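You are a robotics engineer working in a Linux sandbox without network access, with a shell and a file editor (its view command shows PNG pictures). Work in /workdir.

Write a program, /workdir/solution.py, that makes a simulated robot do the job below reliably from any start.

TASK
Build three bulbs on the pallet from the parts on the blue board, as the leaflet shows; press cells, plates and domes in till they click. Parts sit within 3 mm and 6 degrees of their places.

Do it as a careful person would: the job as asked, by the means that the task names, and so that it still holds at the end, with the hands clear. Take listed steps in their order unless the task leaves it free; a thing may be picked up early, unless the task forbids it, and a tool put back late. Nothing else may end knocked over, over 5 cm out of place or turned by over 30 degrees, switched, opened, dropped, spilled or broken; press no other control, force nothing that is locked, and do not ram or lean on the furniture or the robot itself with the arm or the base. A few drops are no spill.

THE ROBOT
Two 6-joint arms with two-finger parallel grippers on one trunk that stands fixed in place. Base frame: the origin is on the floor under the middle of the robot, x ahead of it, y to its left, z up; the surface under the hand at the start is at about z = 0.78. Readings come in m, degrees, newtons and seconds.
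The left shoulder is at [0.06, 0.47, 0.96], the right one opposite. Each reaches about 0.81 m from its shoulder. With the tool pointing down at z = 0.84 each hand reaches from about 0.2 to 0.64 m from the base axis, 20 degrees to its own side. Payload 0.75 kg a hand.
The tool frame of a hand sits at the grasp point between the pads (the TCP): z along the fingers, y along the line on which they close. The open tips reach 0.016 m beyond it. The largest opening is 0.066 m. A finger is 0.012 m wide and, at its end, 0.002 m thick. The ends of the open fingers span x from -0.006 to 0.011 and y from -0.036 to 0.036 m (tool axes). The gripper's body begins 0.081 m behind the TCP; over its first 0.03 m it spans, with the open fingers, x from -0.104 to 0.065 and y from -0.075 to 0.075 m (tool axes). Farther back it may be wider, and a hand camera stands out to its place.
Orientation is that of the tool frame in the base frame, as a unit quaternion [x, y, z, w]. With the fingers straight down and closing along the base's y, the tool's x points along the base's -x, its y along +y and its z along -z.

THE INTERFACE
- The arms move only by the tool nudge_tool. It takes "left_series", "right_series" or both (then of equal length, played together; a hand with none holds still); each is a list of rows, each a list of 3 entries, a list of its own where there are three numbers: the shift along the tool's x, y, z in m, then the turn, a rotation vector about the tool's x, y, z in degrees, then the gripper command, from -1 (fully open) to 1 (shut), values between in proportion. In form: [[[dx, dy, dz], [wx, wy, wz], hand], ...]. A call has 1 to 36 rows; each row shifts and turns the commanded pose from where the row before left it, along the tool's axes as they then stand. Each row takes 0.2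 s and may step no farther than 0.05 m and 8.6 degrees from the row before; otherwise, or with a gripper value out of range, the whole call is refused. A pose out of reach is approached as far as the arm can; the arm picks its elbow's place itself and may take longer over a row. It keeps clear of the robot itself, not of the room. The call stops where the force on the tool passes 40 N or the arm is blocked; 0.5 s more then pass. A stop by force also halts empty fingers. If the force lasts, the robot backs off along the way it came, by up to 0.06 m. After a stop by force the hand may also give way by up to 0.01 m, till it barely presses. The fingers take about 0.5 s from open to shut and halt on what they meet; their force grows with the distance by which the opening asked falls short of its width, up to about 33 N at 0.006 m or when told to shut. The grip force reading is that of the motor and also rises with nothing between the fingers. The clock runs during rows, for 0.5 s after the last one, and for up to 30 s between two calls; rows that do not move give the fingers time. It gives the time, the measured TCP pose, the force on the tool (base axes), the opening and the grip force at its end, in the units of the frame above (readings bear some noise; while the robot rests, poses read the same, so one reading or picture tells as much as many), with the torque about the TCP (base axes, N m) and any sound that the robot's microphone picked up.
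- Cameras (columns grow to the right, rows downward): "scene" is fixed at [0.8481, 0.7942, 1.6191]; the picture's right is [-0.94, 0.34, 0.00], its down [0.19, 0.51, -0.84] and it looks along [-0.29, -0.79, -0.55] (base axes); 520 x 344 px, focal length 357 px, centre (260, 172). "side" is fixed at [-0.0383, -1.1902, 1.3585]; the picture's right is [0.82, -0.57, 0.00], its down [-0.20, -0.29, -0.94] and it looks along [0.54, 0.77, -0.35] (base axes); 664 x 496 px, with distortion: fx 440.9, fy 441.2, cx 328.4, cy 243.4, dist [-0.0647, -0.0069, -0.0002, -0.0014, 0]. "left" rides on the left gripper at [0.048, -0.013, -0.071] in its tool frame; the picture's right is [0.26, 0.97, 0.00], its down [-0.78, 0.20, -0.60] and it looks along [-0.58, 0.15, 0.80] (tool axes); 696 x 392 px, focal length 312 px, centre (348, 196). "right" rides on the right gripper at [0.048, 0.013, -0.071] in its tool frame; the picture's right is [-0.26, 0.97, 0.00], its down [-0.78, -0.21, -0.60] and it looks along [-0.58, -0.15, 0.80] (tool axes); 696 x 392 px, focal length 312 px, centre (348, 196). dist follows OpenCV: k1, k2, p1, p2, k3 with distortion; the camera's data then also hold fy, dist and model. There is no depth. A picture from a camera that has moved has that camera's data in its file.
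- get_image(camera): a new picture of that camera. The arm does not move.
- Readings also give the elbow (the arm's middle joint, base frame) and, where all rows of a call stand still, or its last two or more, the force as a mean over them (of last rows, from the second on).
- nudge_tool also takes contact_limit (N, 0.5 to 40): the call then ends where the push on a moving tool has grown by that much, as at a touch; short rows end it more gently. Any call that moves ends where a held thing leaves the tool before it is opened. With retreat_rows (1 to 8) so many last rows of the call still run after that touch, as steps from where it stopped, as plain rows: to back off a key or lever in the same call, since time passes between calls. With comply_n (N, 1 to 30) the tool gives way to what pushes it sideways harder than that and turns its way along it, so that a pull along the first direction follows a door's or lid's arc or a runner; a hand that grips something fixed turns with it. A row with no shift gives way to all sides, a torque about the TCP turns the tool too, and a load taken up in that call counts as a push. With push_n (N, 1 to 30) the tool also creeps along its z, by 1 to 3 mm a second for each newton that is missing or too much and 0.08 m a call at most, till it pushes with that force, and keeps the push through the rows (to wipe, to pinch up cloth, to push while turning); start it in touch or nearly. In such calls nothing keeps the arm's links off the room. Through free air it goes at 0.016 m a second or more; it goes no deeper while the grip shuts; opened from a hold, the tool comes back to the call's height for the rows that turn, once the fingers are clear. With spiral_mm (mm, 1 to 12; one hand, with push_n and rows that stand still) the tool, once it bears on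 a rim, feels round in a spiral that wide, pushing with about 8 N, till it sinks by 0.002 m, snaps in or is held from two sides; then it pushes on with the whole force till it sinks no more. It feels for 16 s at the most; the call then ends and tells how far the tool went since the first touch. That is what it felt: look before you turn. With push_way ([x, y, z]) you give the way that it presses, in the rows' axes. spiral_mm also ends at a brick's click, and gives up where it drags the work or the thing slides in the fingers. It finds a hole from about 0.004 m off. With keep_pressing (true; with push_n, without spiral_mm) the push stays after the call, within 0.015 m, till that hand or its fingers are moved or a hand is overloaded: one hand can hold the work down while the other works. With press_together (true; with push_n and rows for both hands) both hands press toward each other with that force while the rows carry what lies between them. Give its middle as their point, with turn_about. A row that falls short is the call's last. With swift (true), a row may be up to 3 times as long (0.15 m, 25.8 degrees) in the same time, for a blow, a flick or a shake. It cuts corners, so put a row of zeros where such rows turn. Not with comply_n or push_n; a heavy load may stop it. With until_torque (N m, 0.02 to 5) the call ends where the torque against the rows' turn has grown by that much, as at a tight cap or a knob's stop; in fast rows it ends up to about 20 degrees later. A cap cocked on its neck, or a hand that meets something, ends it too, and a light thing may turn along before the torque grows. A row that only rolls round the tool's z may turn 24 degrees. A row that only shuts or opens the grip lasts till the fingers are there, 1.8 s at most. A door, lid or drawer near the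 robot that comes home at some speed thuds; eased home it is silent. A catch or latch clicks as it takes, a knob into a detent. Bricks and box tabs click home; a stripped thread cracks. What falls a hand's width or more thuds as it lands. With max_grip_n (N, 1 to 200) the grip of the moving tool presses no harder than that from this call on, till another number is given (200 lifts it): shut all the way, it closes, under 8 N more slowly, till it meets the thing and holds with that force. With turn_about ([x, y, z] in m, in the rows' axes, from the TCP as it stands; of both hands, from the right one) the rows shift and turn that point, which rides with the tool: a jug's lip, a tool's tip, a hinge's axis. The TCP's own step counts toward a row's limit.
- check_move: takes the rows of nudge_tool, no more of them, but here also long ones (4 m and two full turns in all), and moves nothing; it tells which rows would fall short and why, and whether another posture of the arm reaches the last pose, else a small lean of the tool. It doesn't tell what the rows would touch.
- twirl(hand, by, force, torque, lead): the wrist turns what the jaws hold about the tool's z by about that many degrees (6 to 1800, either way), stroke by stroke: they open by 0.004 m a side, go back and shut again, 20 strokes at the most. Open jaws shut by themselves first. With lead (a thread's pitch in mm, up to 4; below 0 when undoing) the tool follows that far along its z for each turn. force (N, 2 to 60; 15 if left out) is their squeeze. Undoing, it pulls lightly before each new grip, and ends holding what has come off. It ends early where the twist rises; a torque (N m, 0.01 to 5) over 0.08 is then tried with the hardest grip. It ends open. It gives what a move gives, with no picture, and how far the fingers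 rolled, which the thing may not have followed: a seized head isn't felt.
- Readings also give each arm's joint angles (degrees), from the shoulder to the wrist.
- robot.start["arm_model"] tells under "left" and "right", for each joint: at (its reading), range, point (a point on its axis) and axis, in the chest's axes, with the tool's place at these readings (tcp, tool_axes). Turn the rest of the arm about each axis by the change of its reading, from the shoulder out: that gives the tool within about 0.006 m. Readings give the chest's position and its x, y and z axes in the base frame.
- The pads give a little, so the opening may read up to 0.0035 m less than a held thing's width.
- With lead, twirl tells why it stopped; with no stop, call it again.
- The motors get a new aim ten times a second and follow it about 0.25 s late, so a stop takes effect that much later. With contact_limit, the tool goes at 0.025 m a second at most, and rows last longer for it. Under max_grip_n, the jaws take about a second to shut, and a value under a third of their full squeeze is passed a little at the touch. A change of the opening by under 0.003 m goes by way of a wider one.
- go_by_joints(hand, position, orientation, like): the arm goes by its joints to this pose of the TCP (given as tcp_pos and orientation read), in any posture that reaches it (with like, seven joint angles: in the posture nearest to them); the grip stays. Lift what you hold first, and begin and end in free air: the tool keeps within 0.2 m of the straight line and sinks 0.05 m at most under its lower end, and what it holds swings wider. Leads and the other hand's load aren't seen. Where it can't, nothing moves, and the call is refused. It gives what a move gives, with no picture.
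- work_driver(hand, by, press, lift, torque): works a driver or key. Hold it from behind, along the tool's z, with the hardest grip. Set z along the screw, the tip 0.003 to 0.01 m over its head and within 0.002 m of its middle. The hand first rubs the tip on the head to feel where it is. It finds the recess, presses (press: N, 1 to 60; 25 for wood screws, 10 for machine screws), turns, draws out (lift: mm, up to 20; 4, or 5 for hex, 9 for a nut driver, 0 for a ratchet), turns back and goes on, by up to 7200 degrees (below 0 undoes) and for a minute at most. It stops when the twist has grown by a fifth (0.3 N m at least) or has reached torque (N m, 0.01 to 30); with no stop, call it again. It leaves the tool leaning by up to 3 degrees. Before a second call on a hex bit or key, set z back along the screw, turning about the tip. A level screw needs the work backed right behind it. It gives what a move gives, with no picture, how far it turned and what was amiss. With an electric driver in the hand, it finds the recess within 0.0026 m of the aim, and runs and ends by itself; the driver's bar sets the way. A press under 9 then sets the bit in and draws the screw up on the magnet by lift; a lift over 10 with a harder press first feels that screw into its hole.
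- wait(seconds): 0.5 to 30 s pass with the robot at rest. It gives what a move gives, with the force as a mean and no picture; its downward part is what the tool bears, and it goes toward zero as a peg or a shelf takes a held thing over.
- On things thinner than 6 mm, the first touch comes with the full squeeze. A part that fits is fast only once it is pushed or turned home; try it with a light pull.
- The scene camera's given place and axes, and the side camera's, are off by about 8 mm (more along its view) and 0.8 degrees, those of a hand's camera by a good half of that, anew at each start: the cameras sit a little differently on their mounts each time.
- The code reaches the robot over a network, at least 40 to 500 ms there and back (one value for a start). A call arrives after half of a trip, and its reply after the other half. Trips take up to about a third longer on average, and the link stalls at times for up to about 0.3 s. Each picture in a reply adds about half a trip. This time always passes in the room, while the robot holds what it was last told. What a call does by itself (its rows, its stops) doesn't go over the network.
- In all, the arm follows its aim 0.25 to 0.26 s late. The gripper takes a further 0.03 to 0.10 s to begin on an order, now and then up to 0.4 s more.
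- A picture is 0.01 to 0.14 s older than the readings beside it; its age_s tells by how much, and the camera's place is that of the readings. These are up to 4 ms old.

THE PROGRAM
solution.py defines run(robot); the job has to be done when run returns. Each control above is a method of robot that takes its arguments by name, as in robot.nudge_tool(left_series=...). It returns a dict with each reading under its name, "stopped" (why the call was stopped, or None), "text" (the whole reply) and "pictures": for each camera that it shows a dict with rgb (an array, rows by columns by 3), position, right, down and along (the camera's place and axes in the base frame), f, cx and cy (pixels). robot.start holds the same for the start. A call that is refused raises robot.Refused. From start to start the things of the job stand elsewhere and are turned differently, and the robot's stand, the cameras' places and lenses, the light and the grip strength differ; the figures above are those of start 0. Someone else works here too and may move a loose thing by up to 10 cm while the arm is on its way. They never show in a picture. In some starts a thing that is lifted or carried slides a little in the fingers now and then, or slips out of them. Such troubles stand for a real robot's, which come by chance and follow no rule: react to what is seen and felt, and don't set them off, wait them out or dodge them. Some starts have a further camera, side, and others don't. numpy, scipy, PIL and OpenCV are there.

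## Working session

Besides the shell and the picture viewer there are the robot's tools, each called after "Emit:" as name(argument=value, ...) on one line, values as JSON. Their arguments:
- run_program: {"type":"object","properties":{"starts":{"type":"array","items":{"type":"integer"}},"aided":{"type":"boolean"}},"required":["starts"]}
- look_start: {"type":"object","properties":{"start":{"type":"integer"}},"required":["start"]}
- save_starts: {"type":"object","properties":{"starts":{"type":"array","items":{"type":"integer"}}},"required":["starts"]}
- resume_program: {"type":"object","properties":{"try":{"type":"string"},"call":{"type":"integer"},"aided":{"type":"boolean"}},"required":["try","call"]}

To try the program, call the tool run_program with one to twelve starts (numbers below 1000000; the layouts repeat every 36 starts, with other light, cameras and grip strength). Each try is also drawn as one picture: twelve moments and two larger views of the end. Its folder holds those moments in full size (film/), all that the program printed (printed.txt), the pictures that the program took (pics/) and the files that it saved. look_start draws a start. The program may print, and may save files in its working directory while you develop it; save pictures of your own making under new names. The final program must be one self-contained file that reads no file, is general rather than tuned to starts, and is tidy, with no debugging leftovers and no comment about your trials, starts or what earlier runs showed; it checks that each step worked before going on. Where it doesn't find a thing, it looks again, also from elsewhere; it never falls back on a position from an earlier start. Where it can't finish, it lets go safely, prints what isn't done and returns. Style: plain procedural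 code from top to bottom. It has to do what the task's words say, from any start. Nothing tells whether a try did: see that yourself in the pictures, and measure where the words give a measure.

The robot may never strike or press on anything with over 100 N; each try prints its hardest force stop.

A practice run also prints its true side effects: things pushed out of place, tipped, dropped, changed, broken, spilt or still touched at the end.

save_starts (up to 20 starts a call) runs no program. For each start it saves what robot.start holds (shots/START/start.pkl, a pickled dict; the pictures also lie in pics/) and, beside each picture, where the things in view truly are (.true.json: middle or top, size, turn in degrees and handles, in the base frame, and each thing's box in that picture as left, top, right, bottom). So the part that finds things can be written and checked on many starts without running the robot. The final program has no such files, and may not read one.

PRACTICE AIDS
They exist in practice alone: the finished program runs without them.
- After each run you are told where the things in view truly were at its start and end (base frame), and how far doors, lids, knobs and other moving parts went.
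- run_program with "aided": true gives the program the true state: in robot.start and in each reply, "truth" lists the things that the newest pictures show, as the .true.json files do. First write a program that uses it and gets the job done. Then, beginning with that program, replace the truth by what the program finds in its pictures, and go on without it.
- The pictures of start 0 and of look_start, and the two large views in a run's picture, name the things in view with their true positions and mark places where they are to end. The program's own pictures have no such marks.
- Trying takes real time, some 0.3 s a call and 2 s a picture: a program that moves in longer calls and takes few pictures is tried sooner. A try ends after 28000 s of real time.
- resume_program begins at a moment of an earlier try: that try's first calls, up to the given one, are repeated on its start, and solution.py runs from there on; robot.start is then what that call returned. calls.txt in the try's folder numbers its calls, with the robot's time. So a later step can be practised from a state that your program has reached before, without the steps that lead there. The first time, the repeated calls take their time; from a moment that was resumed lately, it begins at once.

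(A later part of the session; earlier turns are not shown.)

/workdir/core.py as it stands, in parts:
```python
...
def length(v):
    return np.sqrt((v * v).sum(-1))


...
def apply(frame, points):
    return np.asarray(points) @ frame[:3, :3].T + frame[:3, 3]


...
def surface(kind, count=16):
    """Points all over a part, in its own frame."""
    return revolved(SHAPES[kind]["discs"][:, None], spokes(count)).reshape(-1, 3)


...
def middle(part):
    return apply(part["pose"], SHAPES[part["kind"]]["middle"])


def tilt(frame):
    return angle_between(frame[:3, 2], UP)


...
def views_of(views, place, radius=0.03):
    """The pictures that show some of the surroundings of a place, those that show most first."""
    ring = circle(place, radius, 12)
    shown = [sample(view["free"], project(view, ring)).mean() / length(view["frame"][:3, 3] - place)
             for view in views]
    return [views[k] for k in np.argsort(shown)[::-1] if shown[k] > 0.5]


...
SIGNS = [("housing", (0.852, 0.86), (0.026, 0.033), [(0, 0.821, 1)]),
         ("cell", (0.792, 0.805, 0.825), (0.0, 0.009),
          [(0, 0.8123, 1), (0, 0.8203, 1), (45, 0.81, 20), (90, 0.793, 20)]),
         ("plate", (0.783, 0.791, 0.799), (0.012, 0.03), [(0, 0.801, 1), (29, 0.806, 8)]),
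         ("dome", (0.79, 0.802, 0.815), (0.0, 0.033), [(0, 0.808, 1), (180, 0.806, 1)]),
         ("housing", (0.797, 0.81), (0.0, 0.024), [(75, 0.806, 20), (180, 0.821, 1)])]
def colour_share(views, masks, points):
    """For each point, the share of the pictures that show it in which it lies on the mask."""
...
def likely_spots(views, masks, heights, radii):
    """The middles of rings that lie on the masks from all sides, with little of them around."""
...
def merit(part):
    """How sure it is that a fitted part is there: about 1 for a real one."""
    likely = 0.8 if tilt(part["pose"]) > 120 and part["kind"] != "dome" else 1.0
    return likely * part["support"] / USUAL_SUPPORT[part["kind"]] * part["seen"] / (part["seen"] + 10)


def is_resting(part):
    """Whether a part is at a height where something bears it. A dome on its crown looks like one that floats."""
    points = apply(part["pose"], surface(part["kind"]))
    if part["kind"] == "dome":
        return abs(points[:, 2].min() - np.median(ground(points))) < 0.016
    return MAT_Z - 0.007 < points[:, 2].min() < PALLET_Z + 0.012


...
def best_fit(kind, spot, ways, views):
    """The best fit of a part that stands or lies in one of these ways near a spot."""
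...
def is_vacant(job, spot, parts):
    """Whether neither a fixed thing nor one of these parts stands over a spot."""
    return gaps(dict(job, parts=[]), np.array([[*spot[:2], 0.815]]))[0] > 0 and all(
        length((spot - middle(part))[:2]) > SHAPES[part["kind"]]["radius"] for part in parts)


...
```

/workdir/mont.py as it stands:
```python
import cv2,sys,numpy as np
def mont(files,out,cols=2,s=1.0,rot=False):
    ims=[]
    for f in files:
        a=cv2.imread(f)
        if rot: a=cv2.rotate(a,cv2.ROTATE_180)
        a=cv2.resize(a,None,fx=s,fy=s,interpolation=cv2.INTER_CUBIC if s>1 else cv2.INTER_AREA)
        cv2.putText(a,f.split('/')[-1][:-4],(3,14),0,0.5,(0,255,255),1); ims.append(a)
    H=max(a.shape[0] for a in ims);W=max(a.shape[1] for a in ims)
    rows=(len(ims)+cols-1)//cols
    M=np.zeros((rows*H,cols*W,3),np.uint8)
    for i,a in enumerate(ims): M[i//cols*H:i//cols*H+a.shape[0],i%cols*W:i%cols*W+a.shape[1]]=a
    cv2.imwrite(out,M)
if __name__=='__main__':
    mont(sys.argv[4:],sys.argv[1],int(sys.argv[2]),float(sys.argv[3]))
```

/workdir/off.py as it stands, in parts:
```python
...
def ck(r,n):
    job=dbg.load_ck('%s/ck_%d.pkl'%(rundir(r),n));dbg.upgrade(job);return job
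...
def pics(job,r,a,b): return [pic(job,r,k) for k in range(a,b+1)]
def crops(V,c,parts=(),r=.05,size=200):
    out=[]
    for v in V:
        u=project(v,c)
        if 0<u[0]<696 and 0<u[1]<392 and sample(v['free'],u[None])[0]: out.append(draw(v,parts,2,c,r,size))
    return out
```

```bash
cd /workdir; cat v/exp_flip.py; cat dbg.py; cat off.py; for s in 250 203 241 200 201 193; do echo == $s; grep -n -i "stock\|survey\|topple" runs/047_start$s/log.txt | cut -c1-400; ls runs/047_start$s | tr '\n' ' '; done
```

```text
import sys; sys.path.insert(0,'/workdir')
import dbg,core
from core import *
from dbg import log,S
V={'v':0}
def take_hold(job,hand):
    grasp=job[hand]['held']['grasp']
    core.set_grip(job,hand,grasp['grip'],max_grip_n=grasp['force'])
    if grasp['grip']<0:
        o=opening(job,hand);V.setdefault('g',[]).append(round(o*1000,1))
        core.set_grip(job,hand,grip_for(max(o+.0015,.0365*V['v'])))
def truths(job,kind): return [(((np.array(t['centre'])-S['b0'])*1000).round().astype(int).tolist(),t['tilt']) for t in job['robot'].truth if dbg.NAMES.get(t['name'])==kind]
def cycles(job,n,rng):
    for k in range(n):
        opts=[]
        for p in loose(job,'housing'):
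            if tilt(p['pose'])>10: continue
            picks={q:v for q,v in working_poses(job,p,[p]).items() if GRASPS[q[1]]['lean']==30 and GRASPS[q[1]]['grip']<0}
            for s in range(3):
                m=cheapest(picks,seat_poses(job,'housing',s))
                if m['cost']<9: opts.append(m)
        if not opts: return
        m=opts[rng.integers(len(opts))];hand=m['hand'];p=m['part'];V['v']=k%2;V['g']=[]
        make_way_for(job,hand);home=p['pose']
        if not core.pick_up(job,m): print('A nopick');continue
        o1=opening(job,hand);h1=core.check_hold(job,hand);m['aim']=m['target']['pose'][:3,3]
        core.travel(job,hand,tool_for(job,m,SOCKETS[0][2]+.02));h2=core.check_hold(job,hand);o2=opening(job,hand);t=tilt(held_pose(job,hand))
        ok=core.is_holding(job,hand)
        print('A v%d'%V['v'],hand[0],'twist %.0f'%posture(job[hand],m['pick'])[1],V['g'],'%.1f %.1f'%(o1*1000,o2*1000),h1,h2,'tilt %.1f'%t,'OK' if ok else 'LOST')
        if not ok:
            let_go(job,hand,.002)
            if not h1: job['parts'].append(p)
            continue
        back=dict(m,target={'kind':'housing','pose':pose(home[:3,3])},put=m['pick'])
        for _ in range(5):
            put=turned_about(home[:3,3],UP*rng.uniform(-25,25))@m['pick']
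            if strain(job[hand],put)<6 and room_for(job,put,.002,[])>0: back['put']=put;break
        core.put_down(job,back);job['in doubt']=False
def topple(job,kind,T):
    best={'cost':np.inf}
    for p in loose(job,kind):
        picks={q:v for q,v in working_poses(job,p,[p]).items() if abs(GRASPS[q[1]]['lean'])>=30}
        if not picks: continue
        puts={}
        for spin in SPINS[::6]:
            for s in free_spots(job,p,spin@pose(rotation=turn([0,T,0])),.15):
                s=dict(s,pose=shifted(s['pose'],.025*UP))
                for q,(c,t,_) in working_poses(job,s,[p]).items():
                    c+=10*max(1-s['room']/.03,0)
                    if c<puts.get(q,(99,))[0]: puts[q]=(c,t,s)
        best=min(best,cheapest(picks,puts),key=lambda m:m['cost'])
        if best['cost']<20: break
    if best['cost']==np.inf: print('B no topple',kind);return
    make_way_for(job,best['hand'])
    if core.pick_up(job,best):
        best['grasp']=dict(best['grasp'],lean=100);core.put_down(job,best)
def build(job):
    if not core.set_up(job): return ['x']
    rng=np.random.default_rng(int(job['robot'].start['left_tcp_pos'][0]*1e4))
    topple(job,'plate',100);topple(job,'dome',100)
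    core.survey(job);dbg.checkpoint(job);print('ck',job['robot'].n)
    print('B true',truths(job,'plate'),truths(job,'dome'))
    for kind in ('dome','plate'):
        print('B seen',kind,[((middle(p)*1000).round().astype(int).tolist(),int(tilt(p['pose'])),round(merit(p),2)) for p in loose(job,kind)])
        for p in loose(job,kind):
            if tilt(p['pose'])>90:
                picks=working_poses(job,p,[p]);m=plan_relay(job,p,picks,seat_poses(job,kind,1)) if picks else {'cost':np.inf}
                if m['cost']==np.inf: print('B no plan',kind);continue
                make_way_for(job,m['hand']);r=core.pick_up(job,m)
                if r: core.put_down(job,m)
                core.look_closely(job,m['target']['pose'][:3,3] if r else middle(p))
                c=(m['target']['pose'][:3,3] if r else middle(p))*1000
                print('B',kind,m['grasp']['lean'],'picked',r,c.round(),min(truths(job,kind),key=lambda t:length(np.array(t[0])-c),default=None))
                for t in truths(job,kind):
                    if length(np.array(t[0])-c)<70: job['parts'].append({'kind':'dome','pose':pose(np.array(t[0])/1000-.02*UP)})
                break
    dbg.checkpoint(job);print('ck',job['robot'].n)
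    return []
core.build=build
def run(robot):
    dbg.S['cap']=700
    dbg.run(robot)
"""development harness: logs, checkpoints and truth comparison round core.py"""
import core,pickle,time,sys,os,resource
from core import *
np.set_printoptions(precision=1,suppress=True,linewidth=170,floatmode='fixed')
NAMES={'white housing':'housing','wired cell':'cell','light plate':'plate','opal dome':'dome'}
LOG=open('log.txt','w')
def log(*a): print(*a,file=LOG,flush=True)
class Counted:
    def __init__(s,robot,n=0): s.r=robot;s.n=n;s.start=robot.start;s.truth=robot.start.get('truth');s.Refused=robot.Refused;s.pics=0;s.t=0
    def __getattr__(s,k):
        f=getattr(s.r,k)
        def g(**a):
            if s.n>=S.get('cap',800): raise SystemError('call cap')
            r=f(**a);s.n+=1;s.t=r.get('t',s.t)
            if k=='get_image': s.truth=r.get('truth');s.pics+=1;jumps(s.truth,r)
            if r.get('stopped') or r.get('heard'): log('      call',s.n,k,{q:v for q,v in a.items() if 'series' not in q and q!='push_way'},'stopped:',r.get('stopped'),'heard:',r.get('heard'))
            if 'out of reach' in r.get('text',''): log('      call',s.n,'REACH',r['text'].split('arm can:')[1].split('\n')[0][:110])
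            return r
        return g
S={}
def jumps(T,r):
    seen=S.setdefault('seen',{})
    for t in T or []:
        if 'centre' not in t or 'b0' not in S or not (t['name'] in NAMES or t['name'] in('bulb pallet','blue kit board','bulb leaflet')): continue
        c=np.array(t['centre'])-S['b0'];L=seen.setdefault(t['name'],[]);job=S.get('job')
        if job and any(job[h]['held'] and np.linalg.norm(tool_pose(job,h)[:3,3]-c)<.075 for h in HANDS): continue
        if not any(np.linalg.norm(c-d)<(.006 if t['name'] in NAMES else .0025) for d in L):
            L.append(c)
            if job and not (t['name'] in NAMES and np.hypot(*(np.array(SOCKETS)-c)[:,:2].T).min()<.003): log('      NEW',t['name'],c*1000,'tilt',t['tilt'],'yaw',t['yaw'])
def truth_of(job,part):
    T=job['robot'].truth
    if not T or 'b0' not in S: return ''
    m=middle(part) if part['kind']!='cell' else apply(part['pose'],UP*.037)
    L=[t for t in T if NAMES.get(t['name'])==part['kind']]
    if not L: return 'no truth'
    t=min(L,key=lambda t:np.linalg.norm(np.array(t['centre'])-S['b0']-m))
    return 'err %s tilt %.1f/%d foot %.0f'%((m-(np.array(t['centre'])-S['b0']))*1000,tilt(part['pose']),t['tilt'],t['foot_top_z'][0]*1000)
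def wrap(name):
    def deco(f):
        old=getattr(core,name)
        setattr(core,name,lambda *a,**k:f(old,*a,**k))
    return deco
def checkpoint(job):
    n=job['robot'].n;j={k:v for k,v in job.items() if k not in('reply','robot')};j['reply']={k:v for k,v in job['reply'].items() if k!='pictures'}
    j['parts']=[dict(p) for p in job['parts']]
    for p in j['parts']:
        ids=[]
        for v in p.get('views',[]):
            if 'file' not in v:
                S['nv']=S.get('nv',0)+1;v['file']=os.path.abspath('view_%d_%d.pkl'%(n,S['nv']))
                pickle.dump({k:x for k,x in v.items() if k not in('masks','white','blue','clear')},open(v['file'],'wb'))
            ids.append(v['file'])
        p['views']=ids
    pickle.dump((j,S.get('b0')),open('ck_%d.pkl'%n,'wb'))
def load_ck(path,views=True):
    job,S['b0']=pickle.load(open(path,'rb'));cache={}
    for p in job['parts']:
        if not views: p['views']=[]
        for f in p['views']:
            if f not in cache: cache[f]=v=pickle.load(open(f,'rb'));add_colours(v,job[v['hand']]['board'])
        p['views']=[cache[f] for f in p['views']]
    if S['b0'] is None: del S['b0']
    return job
@wrap('do_next')
def _(old,job):
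    checkpoint(job);log('STEP call',job['robot'].n,'t %.0f'%job['robot'].t,'cpu %.0f'%time.process_time());S['job']=job
    return old(job)
@wrap('take_stock')
def _(old,job,views,least):
    old(job,views,least);S['job']=job
    log('stock',' | '.join('%s %s t%.0f m%.2f'%(p['kind'][0],(middle(p)[:2]*1000).round().astype(int),tilt(p['pose']),merit(p)) for p in job['parts'] if 'socket' not in p))
    for name,L in S.get('seen',{}).items():
        for c in L if name in NAMES and 'first' not in S else []:
            if not any(p['kind']==NAMES[name] and np.linalg.norm(middle(p)-c)<.012 for p in job['parts']): log('  MISSED',name,c*1000)
    S['first']=1
@wrap('pick_up')
def _(old,job,plan):
    g=plan['grasp'];t=plan['target']
    log('  PLAN',plan['hand'],g['kind'],'w%.0f lean %d h%.0f cost %.1f'%(g['width']*1000,g['lean'],g['spot'][2]*1000,plan['cost']),'from',plan['part']['pose'][:3,3]*1000,'t%.0f'%tilt(plan['part']['pose']),'to',t.get('socket',t['pose'][:3,3]*1000),'t%.0f'%tilt(t['pose']),'wrist',np.array(posture(job[plan['hand']],plan['pick']))*[1000,1,1,1],np.array(posture(job[plan['hand']],plan['put']))*[1000,1,1,1])
    r=old(job,plan);log('  picked',r);return r
@wrap('look')
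def _(old,job,hand):
    e=tool_pose(job,hand);v=old(job,hand);S['last']=v
    log('    look pic',job['robot'].pics,'call',job['robot'].n,'marks',S.get('marks'),'shift',step_between(e,tool_pose(job,hand))[:3]*1000);return v
@wrap('learn_errors')
def _(old,*a):
    S['marks']=old(*a);return S['marks']
@wrap('fit_part')
def _(old,*a,**k):
    r=old(*a,**k);S.get('fits',[]).append(r);return r
@wrap('refit')
def _(old,part,view,*a,**k):
    p=part['pose'];r=old(part,view,*a,**k)
    log('    refit',part['kind'],r,'merit %.2f'%(merit(part) if 'support' in part else 0),'moved',step_between(p,aligned(p,part['pose']))*[1000,1000,1000,1,1,1],'foot',part['pose'][:3,3]*1000,truth_of(S['job'],part));return r
@wrap('check_hold')
def _(old,job,hand):
    h=job[hand]['held'];p=h['pose'];S['fits']=[];r=old(job,hand);F=S.pop('fits');fit=max(F,key=lambda f:merit(f)+.08*(f is F[0]));w=dict(h,pose=held_pose(job,hand))
    log('    hold pic %d merit %.2f seen %d open %.1f'%(job['robot'].pics,merit(fit),fit['seen'],opening(job,hand)*1000),'moved',step_between(p,aligned(p,h['pose']))*[1000,1000,1000,1,1,1],truth_of(job,w));return r
@wrap('settle')
def _(old,job,hand,target,point,*a,**k):
    n=job['robot'].n;S['trace']=[miss_at(job,hand,target,point)];r=old(job,hand,target,point,*a,**k)
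    R=turn([0,0,outward(job[hand],target[:3,3])]);log('    trace',' '.join('%.1f,%.1f,%.1f'%tuple(m[:3]@R*1000) for m in S['trace']))
    log('    settle',r,job['robot'].n-n,'calls miss',miss_at(job,hand,target,point)*[1000,1000,1000,1,1,1],'z %.1f'%(apply(tool_pose(job,hand),point)[2]*1000));return r
@wrap('travel')
def _(old,job,hand,target):
    r=old(job,hand,target);m=miss_at(job,hand,target,FINGERTIP);S.setdefault('arr',[]).append(length(m[:3]))
    log('    arrive',hand[0],m*[1000,1000,1000,1,1,1],'bias',job[hand]['bias']);return r
@wrap('advance')
def _(old,job,hand,target,point,*a,**k):
    r=old(job,hand,target,point,*a,**k);S.setdefault('trace',[]).append(miss_at(job,hand,target,point));return r
@wrap('bear_down')
def _(old,job,hand,target,point,force):
    r=old(job,hand,target,point,force);R=turn([0,0,outward(job[hand],tool_pose(job,hand)[:3,3])])
    log('    bear',force,'miss',miss_at(job,hand,target,point)[:3]@R*1000,'F',np.array(job['reply'][hand+'_ft_force'])@R);return r
@wrap('put_in')
def _(old,job,plan):
    key=(plan['target']['kind'],plan['target'].get('socket'))
    if key[1] is not None and key[0] in S.get('sabotage',{}) and key not in S.setdefault('done',[]) and key[1] in S['sabotage'][key[0]][1]:
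        S['done'].append(key);a=np.random.uniform(0,6.28);plan['aim']=plan['aim']+S['sabotage'][key[0]][0]*np.array([np.cos(a),np.sin(a),0])
        r=old(job,plan);log('  SABOTAGE',key,r);return True
    r=old(job,plan);log('  PUT',plan['target']['kind'],'aim',(plan['aim']-plan['target']['pose'][:3,3])[:2]*1000,r,'foot',(held_pose(job,plan['hand'])-plan['target']['pose'])[:3,3]*1000,'open %.1f'%(opening(job,plan['hand'])*1000));return r
@wrap('fit_on_seat')
def _(old,job,kind,socket,views):
    iis=core.is_in_seat;core.is_in_seat=lambda q,t:(S.update(raw=dict(q)),iis(q,t))[1]
    r=old(job,kind,socket,views);core.is_in_seat=iis;p=dict(r,pose=S['raw']['pose']);log('    onseat',kind,socket,'views',len(p['views']),'merit %.2f'%merit(p),'socket' in p,(p['pose']-seat(job,kind,socket)['pose'])[:3,3]*1000,'tilt %.1f'%tilt(p['pose']),truth_of(job,p) if merit(p)>.6 and 'robot' in job else '');return r
@wrap('look_closely')
def _(old,job,place):
    log('  CLOSE',place*1000,'from pic',job['robot'].pics+1);return old(job,place)
@wrap('press_home')
def _(old,job,part):
    old(job,part);log('  PRESS',part['kind'],part['home'])
@wrap('stir')
def _(old,job,cell,socket):
    log('  STIR',socket);old(job,cell,socket)
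@wrap('survey')
def _(old,job):
    log('  SURVEY from pic',job['robot'].pics+1);old(job)
@wrap('inspect')
def _(old,job):
    checkpoint(job);log('INSPECT call',job['robot'].n,'from pic',job['robot'].pics+1);return old(job)
@wrap('straighten')
def _(old,job,dome,centre):
    log('  STRAIGHTEN',dome['socket'],centre*1000);return old(job,dome,centre)
@wrap('follow_pallet')
def _(old,job,views):
    old(job,views);log('  pallet',(apply(job['pallet'],SOCKETS[1])-SOCKETS[1])[:2]*1000,'yaw %.2f'%turn_vector(job['pallet'][:3,:3])[2])
@wrap('calibrate')
def _(old,arm,views):
    r=old(arm,views);log('  calibrate',r,arm['errors'][:6]);return r
@wrap('set_grip')
def _(old,job,hand,grip,**k):
    r=old(job,hand,grip,**k)
    if k: log('    grip %.1f'%(opening(job,hand)*1000))
    return r
def upgrade(job):
    job.setdefault('stirred',[]);job.setdefault('misses',0);job.setdefault('failed',[]);job.setdefault('pressed',[]);job.setdefault('random',np.random.default_rng(0));job.setdefault('surveys',0);job.setdefault('in doubt',False)
    for h in HANDS:
        if 'lens' not in job[h]:
            v=dict(rgb=np.zeros((392,696,3),np.uint8),f=312.,centre=np.array([347.5,195.5]));v['free']=free_of_fingers(v,job[h]['mount'],.066);job[h]['lens']=v
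def summary(job):
    print('END',' '.join('%s%d'%(k[0],sum(bool(p.get('home')) for p in seated(job,k))) for k in KINDS),'calls',job['robot'].n,'t %.0f cpu %.0f'%(job['robot'].t,time.process_time()),'MB',resource.getrusage(resource.RUSAGE_SELF).ru_maxrss//1024)
def run(robot,resume=None,steps=None):
    if steps:
        st=core.do_next;c=iter(range(99));core.do_next=lambda job:st(job) if next(c)<steps else checkpoint(job) or log('STOP call',job['robot'].n)
    T=robot.start.get('truth')
    if T and not resume: S['b0']=np.array([t for t in T if t['name']=='blue kit board'][0]['centre'][:2]+[0]);jumps(T,None);log('board',S['b0']*1000)
    if resume:
        job=load_ck('/workdir/runs/%s/ck_%d.pkl'%resume);job['robot']=Counted(robot,resume[1]);S['job']=job
        upgrade(job);core.new_job=lambda r:job;core.set_up=lambda j:True
    try: core.run(Counted(robot))
    finally:
        if 'job' in S: summary(S['job'])
"""offline helpers: rebuild views from a run's pictures"""
import sys,pickle,glob,os,json
os.chdir('/workdir/v');sys.path.insert(0,'/workdir')
import dbg,core,geo
from core import *
from PIL import Image
np.set_printoptions(precision=1,suppress=True,linewidth=170,floatmode='fixed')
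def rundir(r): return glob.glob('/workdir/runs/%s'%r)[0]
def ck(r,n):
    job=dbg.load_ck('%s/ck_%d.pkl'%(rundir(r),n));dbg.upgrade(job);return job
def view_of(job,r,num,width=.066):
    f=glob.glob('%s/pics/%03d_*.png'%(rundir(r),num))[0];hand=f[:-4].split('_')[-1];arm=job[hand]
    pic=json.load(open(f[:-4]+'.json'));pic['rgb']=np.array(Image.open(f).convert('RGB'))
    v=make_view(pic,None);v.update(hand=hand,width=width,read=picture_pose(pic)@inverse(arm['read_mount']))
    v.update(frame=camera_pose(arm,v),free=free_of_fingers(v,arm['mount'],width));add_colours(v,arm['board']);return v
def draw(v,parts,s=3,crop=None,r=.055,size=400):
    im=cv2.resize(v['rgb'],None,fx=s,fy=s,interpolation=cv2.INTER_CUBIC)
    for p in parts:
        P,_=outline(p['kind'],apply(inverse(p['pose']),v['frame'][:3,3]))
        for u in (project(v,apply(p['pose'],P))+.5)*s-.5: cv2.circle(im,tuple(int(round(a)) for a in u),max(1,s-1),(255,0,0),-1)
    if crop is not None:
        u=project(v,crop)*s;R=int(r*v['f']/((crop-v['frame'][:3,3])@v['frame'][:3,2])*s)
        im=cv2.resize(cv2.getRectSubPix(im,(2*R,2*R),(float(u[0]),float(u[1]))),(size,size),interpolation=cv2.INTER_AREA)
    return im
def pic(job,r,k,width=.066):
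    """k-th picture (1-based) of a run"""
    f=sorted(glob.glob('%s/pics/*.png'%rundir(r)),key=lambda f:int(os.path.basename(f).split('_')[0]))
    f=[g for g in f if int(os.path.basename(g).split('_')[0])>0]
    return view_of(job,r,int(os.path.basename(f[k-1]).split('_')[0]),width)
def pics(job,r,a,b): return [pic(job,r,k) for k in range(a,b+1)]
def crops(V,c,parts=(),r=.05,size=200):
    out=[]
    for v in V:
        u=project(v,c)
        if 0<u[0]<696 and 0<u[1]<392 and sample(v['free'],u[None])[0]: out.append(draw(v,parts,2,c,r,size))
    return out
== 250
32:stock h [-88 377] t1 m1.05 | h [-26 212] t0 m1.04 | h [179 386] t73 m0.91 | c [171 290] t1 m0.99 | c [  -8 -243] t0 m0.96 | c [-142   70] t1 m0.95 | p [  47 -417] t0 m1.04 | p [ -83 -123] t1 m0.96 | p [-82 -10] t15 m0.95 | d [ 150 -339] t8 m1.06 | d [-117 -241] t18 m1.03 | d [ -78 -423] t0 m0.95
70:  SURVEY from pic 29
98:stock h [-26 212] t0 m1.05 | h [-88 377] t1 m1.01 | h [178 385] t73 m0.86 | c [171 289] t1 m1.02 | c [-143   70] t1 m0.92 | c [  -8 -243] t0 m0.83 | p [-82 -11] t16 m0.98 | p [ -83 -123] t0 m0.95 | d [-117 -241] t18 m1.08 | d [ -78 -422] t0 m1.03 | d [ -26 -177] t149 m0.90
calls.txt ck_137.pkl ck_164.pkl film film.png log.txt pics printed.txt solution.py view_137_1.pkl view_137_10.pkl view_137_11.pkl view_137_12.pkl view_137_13.pkl view_137_14.pkl view_137_15.pkl view_137_16.pkl view_137_17.pkl view_137_18.pkl view_137_19.pkl view_137_2.pkl view_137_20.pkl view_137_3.pkl view_137_4.pkl view_137_5.pkl view_137_6.pkl view_137_7.pkl view_137_8.pkl view_137_9.pkl == 203
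32:stock h [ -7 189] t0 m0.95 | h [-114  261] t0 m0.95 | h [-101   92] t0 m0.92 | c [-27 429] t0 m1.04 | c [ 65 243] t1 m0.77 | c [-99 358] t0 m0.72 | p [ -70 -130] t1 m1.00 | p [ -66 -253] t14 m0.96 | p [-70 -35] t1 m0.90 | d [  32 -399] t9 m1.07 | d [ 150 -358] t8 m1.07 | d [ -78 -407] t8 m1.03
41:stock h [ -7 189] t0 m0.95 | h [-101   92] t0 m0.92 | h [-114  262] t0 m0.91 | c [-27 429] t0 m1.01 | c [-98 358] t1 m0.78 | c [ 65 243] t1 m0.74 | p [ -70 -130] t1 m1.00 | p [ -66 -253] t14 m0.96 | p [-70 -35] t1 m0.90 | d [  32 -399] t9 m1.07 | d [ 150 -358] t8 m1.07 | d [ -78 -407] t8 m1.03
80:  SURVEY from pic 32
108:stock h [-114  261] t1 m0.89 | h [ -6 189] t0 m0.85 | h [-100   92] t0 m0.85 | c [-27 429] t0 m0.95 | c [ 65 242] t1 m0.74 | c [-98 358] t0 m0.72 | p [ -66 -253] t15 m0.94 | p [-70 -35] t1 m0.92 | d [ 151 -358] t8 m1.05 | d [ -78 -407] t8 m1.04 | d [ -23 -193] t145 m0.86
121:stock h [ -6 189] t0 m0.93 | h [-114  261] t1 m0.87 | h [-100   92] t0 m0.85 | c [-26 429] t0 m1.03 | c [ 65 243] t1 m0.83 | c [-99 359] t0 m0.83 | p [ -66 -253] t15 m0.94 | p [-70 -35] t1 m0.92 | d [ 150 -358] t8 m1.05 | d [ -78 -407] t8 m1.04 | d [ -23 -193] t145 m0.86
calls.txt ck_146.pkl ck_176.pkl film film.png log.txt pics printed.txt solution.py view_146_1.pkl view_146_10.pkl view_146_11.pkl view_146_12.pkl view_146_13.pkl view_146_14.pkl view_146_15.pkl view_146_16.pkl view_146_17.pkl view_146_18.pkl view_146_19.pkl view_146_2.pkl view_146_20.pkl view_146_21.pkl view_146_22.pkl view_146_23.pkl view_146_24.pkl view_146_25.pkl view_146_3.pkl view_146_4.pkl view_146_5.pkl view_146_6.pkl view_146_7.pkl view_146_8.pkl view_146_9.pkl == 241
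32:stock h [ 62 210] t1 m0.97 | h [-34 264] t0 m0.96 | h [194 304] t1 m0.91 | c [-20   3] t1 m1.06 | c [-33 123] t0 m1.02 | c [ 62 349] t1 m0.85 | p [ -70 -130] t0 m1.04 | p [ -42 -223] t16 m1.01 | p [-99 -20] t13 m0.98 | d [  40 -410] t8 m1.06 | d [ 156 -280] t0 m0.96 | d [ -55 -328] t0 m0.95
70:  SURVEY from pic 29
98:stock h [-34 264] t0 m1.03 | h [ 62 210] t0 m1.01 | h [194 304] t1 m0.89 | c [-33 123] t1 m1.02 | c [-20   3] t1 m0.98 | c [ 62 350] t1 m0.86 | p [ -42 -223] t16 m1.01 | p [-99 -20] t13 m0.99 | d [ -55 -328] t0 m0.96 | d [  -8 -116] t178 m0.96 | d [ 156 -280] t0 m0.95
calls.txt ck_130.pkl film film.png log.txt pics printed.txt solution.py view_130_1.pkl view_130_10.pkl view_130_11.pkl view_130_12.pkl view_130_13.pkl view_130_14.pkl view_130_15.pkl view_130_16.pkl view_130_17.pkl view_130_18.pkl view_130_19.pkl view_130_2.pkl view_130_20.pkl view_130_3.pkl view_130_4.pkl view_130_5.pkl view_130_6.pkl view_130_7.pkl view_130_8.pkl view_130_9.pkl == 200
32:stock h [ 35 201] t1 m0.97 | h [-48 337] t0 m0.95 | h [170 316] t0 m0.92 | c [-87 237] t0 m1.02 | c [-106  125] t1 m0.96 | c [-130   50] t0 m0.89 | p [-70 -35] t1 m1.03 | p [ -99 -241] t14 m0.98 | p [ -90 -111] t14 m0.95 | d [ 162 -322] t0 m1.10 | d [  19 -421] t0 m1.07 | d [ -80 -416] t0 m1.03
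58:  SURVEY from pic 27
85:stock h [ 35 201] t0 m0.96 | h [-48 337] t1 m0.89 | h [171 316] t0 m0.84 | c [-87 237] t0 m0.97 | c [-106  124] t0 m0.93 | c [-130   51] t1 m0.89 | p [ -99 -241] t14 m1.01 | p [ -90 -111] t15 m0.94 | d [  19 -421] t0 m1.05 | d [ -80 -416] t0 m1.01 | d [ 175 -269] t0 m0.96
calls.txt ck_112.pkl film film.png log.txt pics printed.txt solution.py view_112_1.pkl view_112_10.pkl view_112_11.pkl view_112_12.pkl view_112_13.pkl view_112_14.pkl view_112_15.pkl view_112_16.pkl view_112_17.pkl view_112_18.pkl view_112_19.pkl view_112_2.pkl view_112_20.pkl view_112_3.pkl view_112_4.pkl view_112_5.pkl view_112_6.pkl view_112_7.pkl view_112_8.pkl view_112_9.pkl == 201
32:stock h [-23 260] t0 m1.01 | h [-109  176] t0 m0.94 | h [ -3 377] t0 m0.89 | c [ 65 296] t0 m1.07 | c [153 290] t0 m0.97 | c [  34 -162] t2 m0.87 | p [-32  -4] t10 m0.98 | p [ -53 -110] t16 m0.98 | p [  47 -220] t1 m0.83 | d [  62 -322] t0 m0.86 | d [ -64 -266] t6 m0.85 | d [  77 -419] t0 m0.84
72:  SURVEY from pic 29
100:stock h [-23 260] t1 m1.00 | h [-109  176] t0 m0.99 | h [ -2 377] t1 m0.92 | c [153 290] t0 m1.04 | c [ 65 296] t0 m0.98 | c [  35 -162] t0 m0.97 | p [  47 -220] t2 m0.98 | p [ -53 -110] t16 m0.82 | d [  77 -419] t0 m1.01 | d [ -22 -153] t168 m0.96 | d [ -64 -266] t6 m0.92
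calls.txt ck_134.pkl film film.png log.txt pics printed.txt solution.py view_134_1.pkl view_134_10.pkl view_134_11.pkl view_134_12.pkl view_134_13.pkl view_134_14.pkl view_134_15.pkl view_134_16.pkl view_134_17.pkl view_134_18.pkl view_134_19.pkl view_134_2.pkl view_134_20.pkl view_134_3.pkl view_134_4.pkl view_134_5.pkl view_134_6.pkl view_134_7.pkl view_134_8.pkl view_134_9.pkl == 193
32:stock h [-48 425] t0 m0.95 | h [-44 234] t0 m0.95 | h [ 63 210] t0 m0.93 | c [-135  128] t0 m1.04 | c [-16  44] t0 m1.03 | c [-22 111] t0 m0.91 | p [-100  -34] t16 m1.03 | p [-113 -214] t16 m0.96 | p [-105 -121] t16 m0.96 | d [ -56 -408] t8 m0.99 | d [ 111 -359] t15 m0.98 | d [  62 -210] t0 m0.92
70:  SURVEY from pic 29
98:stock h [-45 234] t0 m0.96 | h [-48 425] t0 m0.94 | h [ 62 210] t0 m0.91 | c [-135  128] t1 m1.04 | c [-22 111] t1 m0.90 | c [-16  44] t1 m0.83 | p [-113 -214] t17 m0.98 | p [-105 -121] t17 m0.97 | d [ 111 -359] t15 m0.93 | d [  62 -210] t0 m0.86 | d [-16 -95] t154 m0.85
calls.txt ck_123.pkl ck_148.pkl film film.png log.txt pics printed.txt solution.py view_123_1.pkl view_123_10.pkl view_123_11.pkl view_123_12.pkl view_123_13.pkl view_123_14.pkl view_123_15.pkl view_123_16.pkl view_123_17.pkl view_123_18.pkl view_123_19.pkl view_123_2.pkl view_123_3.pkl view_123_4.pkl view_123_5.pkl view_123_6.pkl view_123_7.pkl view_123_8.pkl view_123_9.pkl 
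```

```bash
cd /workdir; cat > /tmp/c.py <<'EOF'
import sys; sys.path.insert(0,'/workdir')
from off import *
import core
for r,n,a,spot in (('047_start241',130,29,(6,79)),('047_start200',112,27,(-9,-288)),('047_start201',134,29,(91,341))):
    job=ck(r,n);V=pics(job,r,a,a+19)
    spot=np.array([*spot,800])/1000
    masks=[v['masks']['white'] for v in V]
    kind,heights,radii,ways=SIGNS[2]
    S=likely_spots(V,masks,heights,radii)
    print(r,'n spots',len(S),[ (i,(s*1000).round().astype(int).tolist(),is_vacant(job,s,[])) for i,s in enumerate(S) if length((s-spot)[:2])<.04])
    print('  vacant ranks',[ (s[:2]*1000).round().astype(int).tolist() for s in S if is_vacant(job,s,job['parts'])])
    near=views_of(V,spot)[:8]
    p=best_fit('plate',spot,ways,near)
    print('  fit',middle(p)*1000,tilt(p['pose']),merit(p),is_resting(p),colour_share(V,masks,apply(p['pose'],surface('plate'))).mean())
    C=crops(near,spot,[p],.06,200)[:6]
    cv2.imwrite('/workdir/v/c_%s.png'%r,np.hstack(C)[...,::-1])
EOF
python3 /tmp/c.py; python3 mont.py v/a.png 1 1 v/c_047_start241.png v/c_047_start200.png v/c_047_start201.png
```

```text
047_start241 n spots 63 [(14, [11, 80, 799], True)]
  vacant ranks [[59, -319], [62, -208], [44, -52], [-79, -136], [44, 44], [11, 80], [191, -280], [80, 68], [260, 248], [218, 530], [194, 530], [158, 29], [194, -523], [74, -43], [161, -85], [218, 350], [83, 137], [194, -385], [47, 134], [197, 491], [197, 473], [194, 449], [194, -448], [215, 494], [191, 422], [215, 392], [197, 386], [194, -427], [194, -412]]
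  fit [  6.2  79.4 811.1] 36.55924632799688 0.9915317007945783 True 0.7642255600176392
047_start200 n spots 63 [(31, [-1, -286, 791], True)]
  vacant ranks [[62, -319], [59, -208], [-55, -328], [44, 47], [-79, -31], [44, -49], [194, 530], [194, -523], [221, 533], [-1, -286], [194, 347], [167, 83], [209, 377], [221, 263], [74, 50], [191, -388], [221, 455], [74, -37], [71, -49], [194, -499], [194, -421], [194, -469], [218, -418], [194, -445], [197, 467], [218, 497]]
  fit [  -5.5 -293.1  809.3] 28.715696825064807 0.630883288903073 True 0.6978078505856283
047_start201 n spots 65 [(26, [86, 338, 799], True)]
  vacant ranks [[59, -319], [-55, -328], [41, -49], [44, 47], [-79, -40], [170, 44], [170, -121], [86, 338], [194, -523], [194, 530], [218, 530], [194, 341], [191, -310], [215, 341], [194, 494], [188, 473], [221, 491], [194, -397], [212, 473], [194, -487], [194, -418], [194, 374], [14, 530], [194, -460], [197, -253], [212, 260], [206, 449], [89, -127]]
  fit [ 90.6 340.8 807.0] 26.685362480371012 0.8765312135907148 True 0.33131891433418154
```

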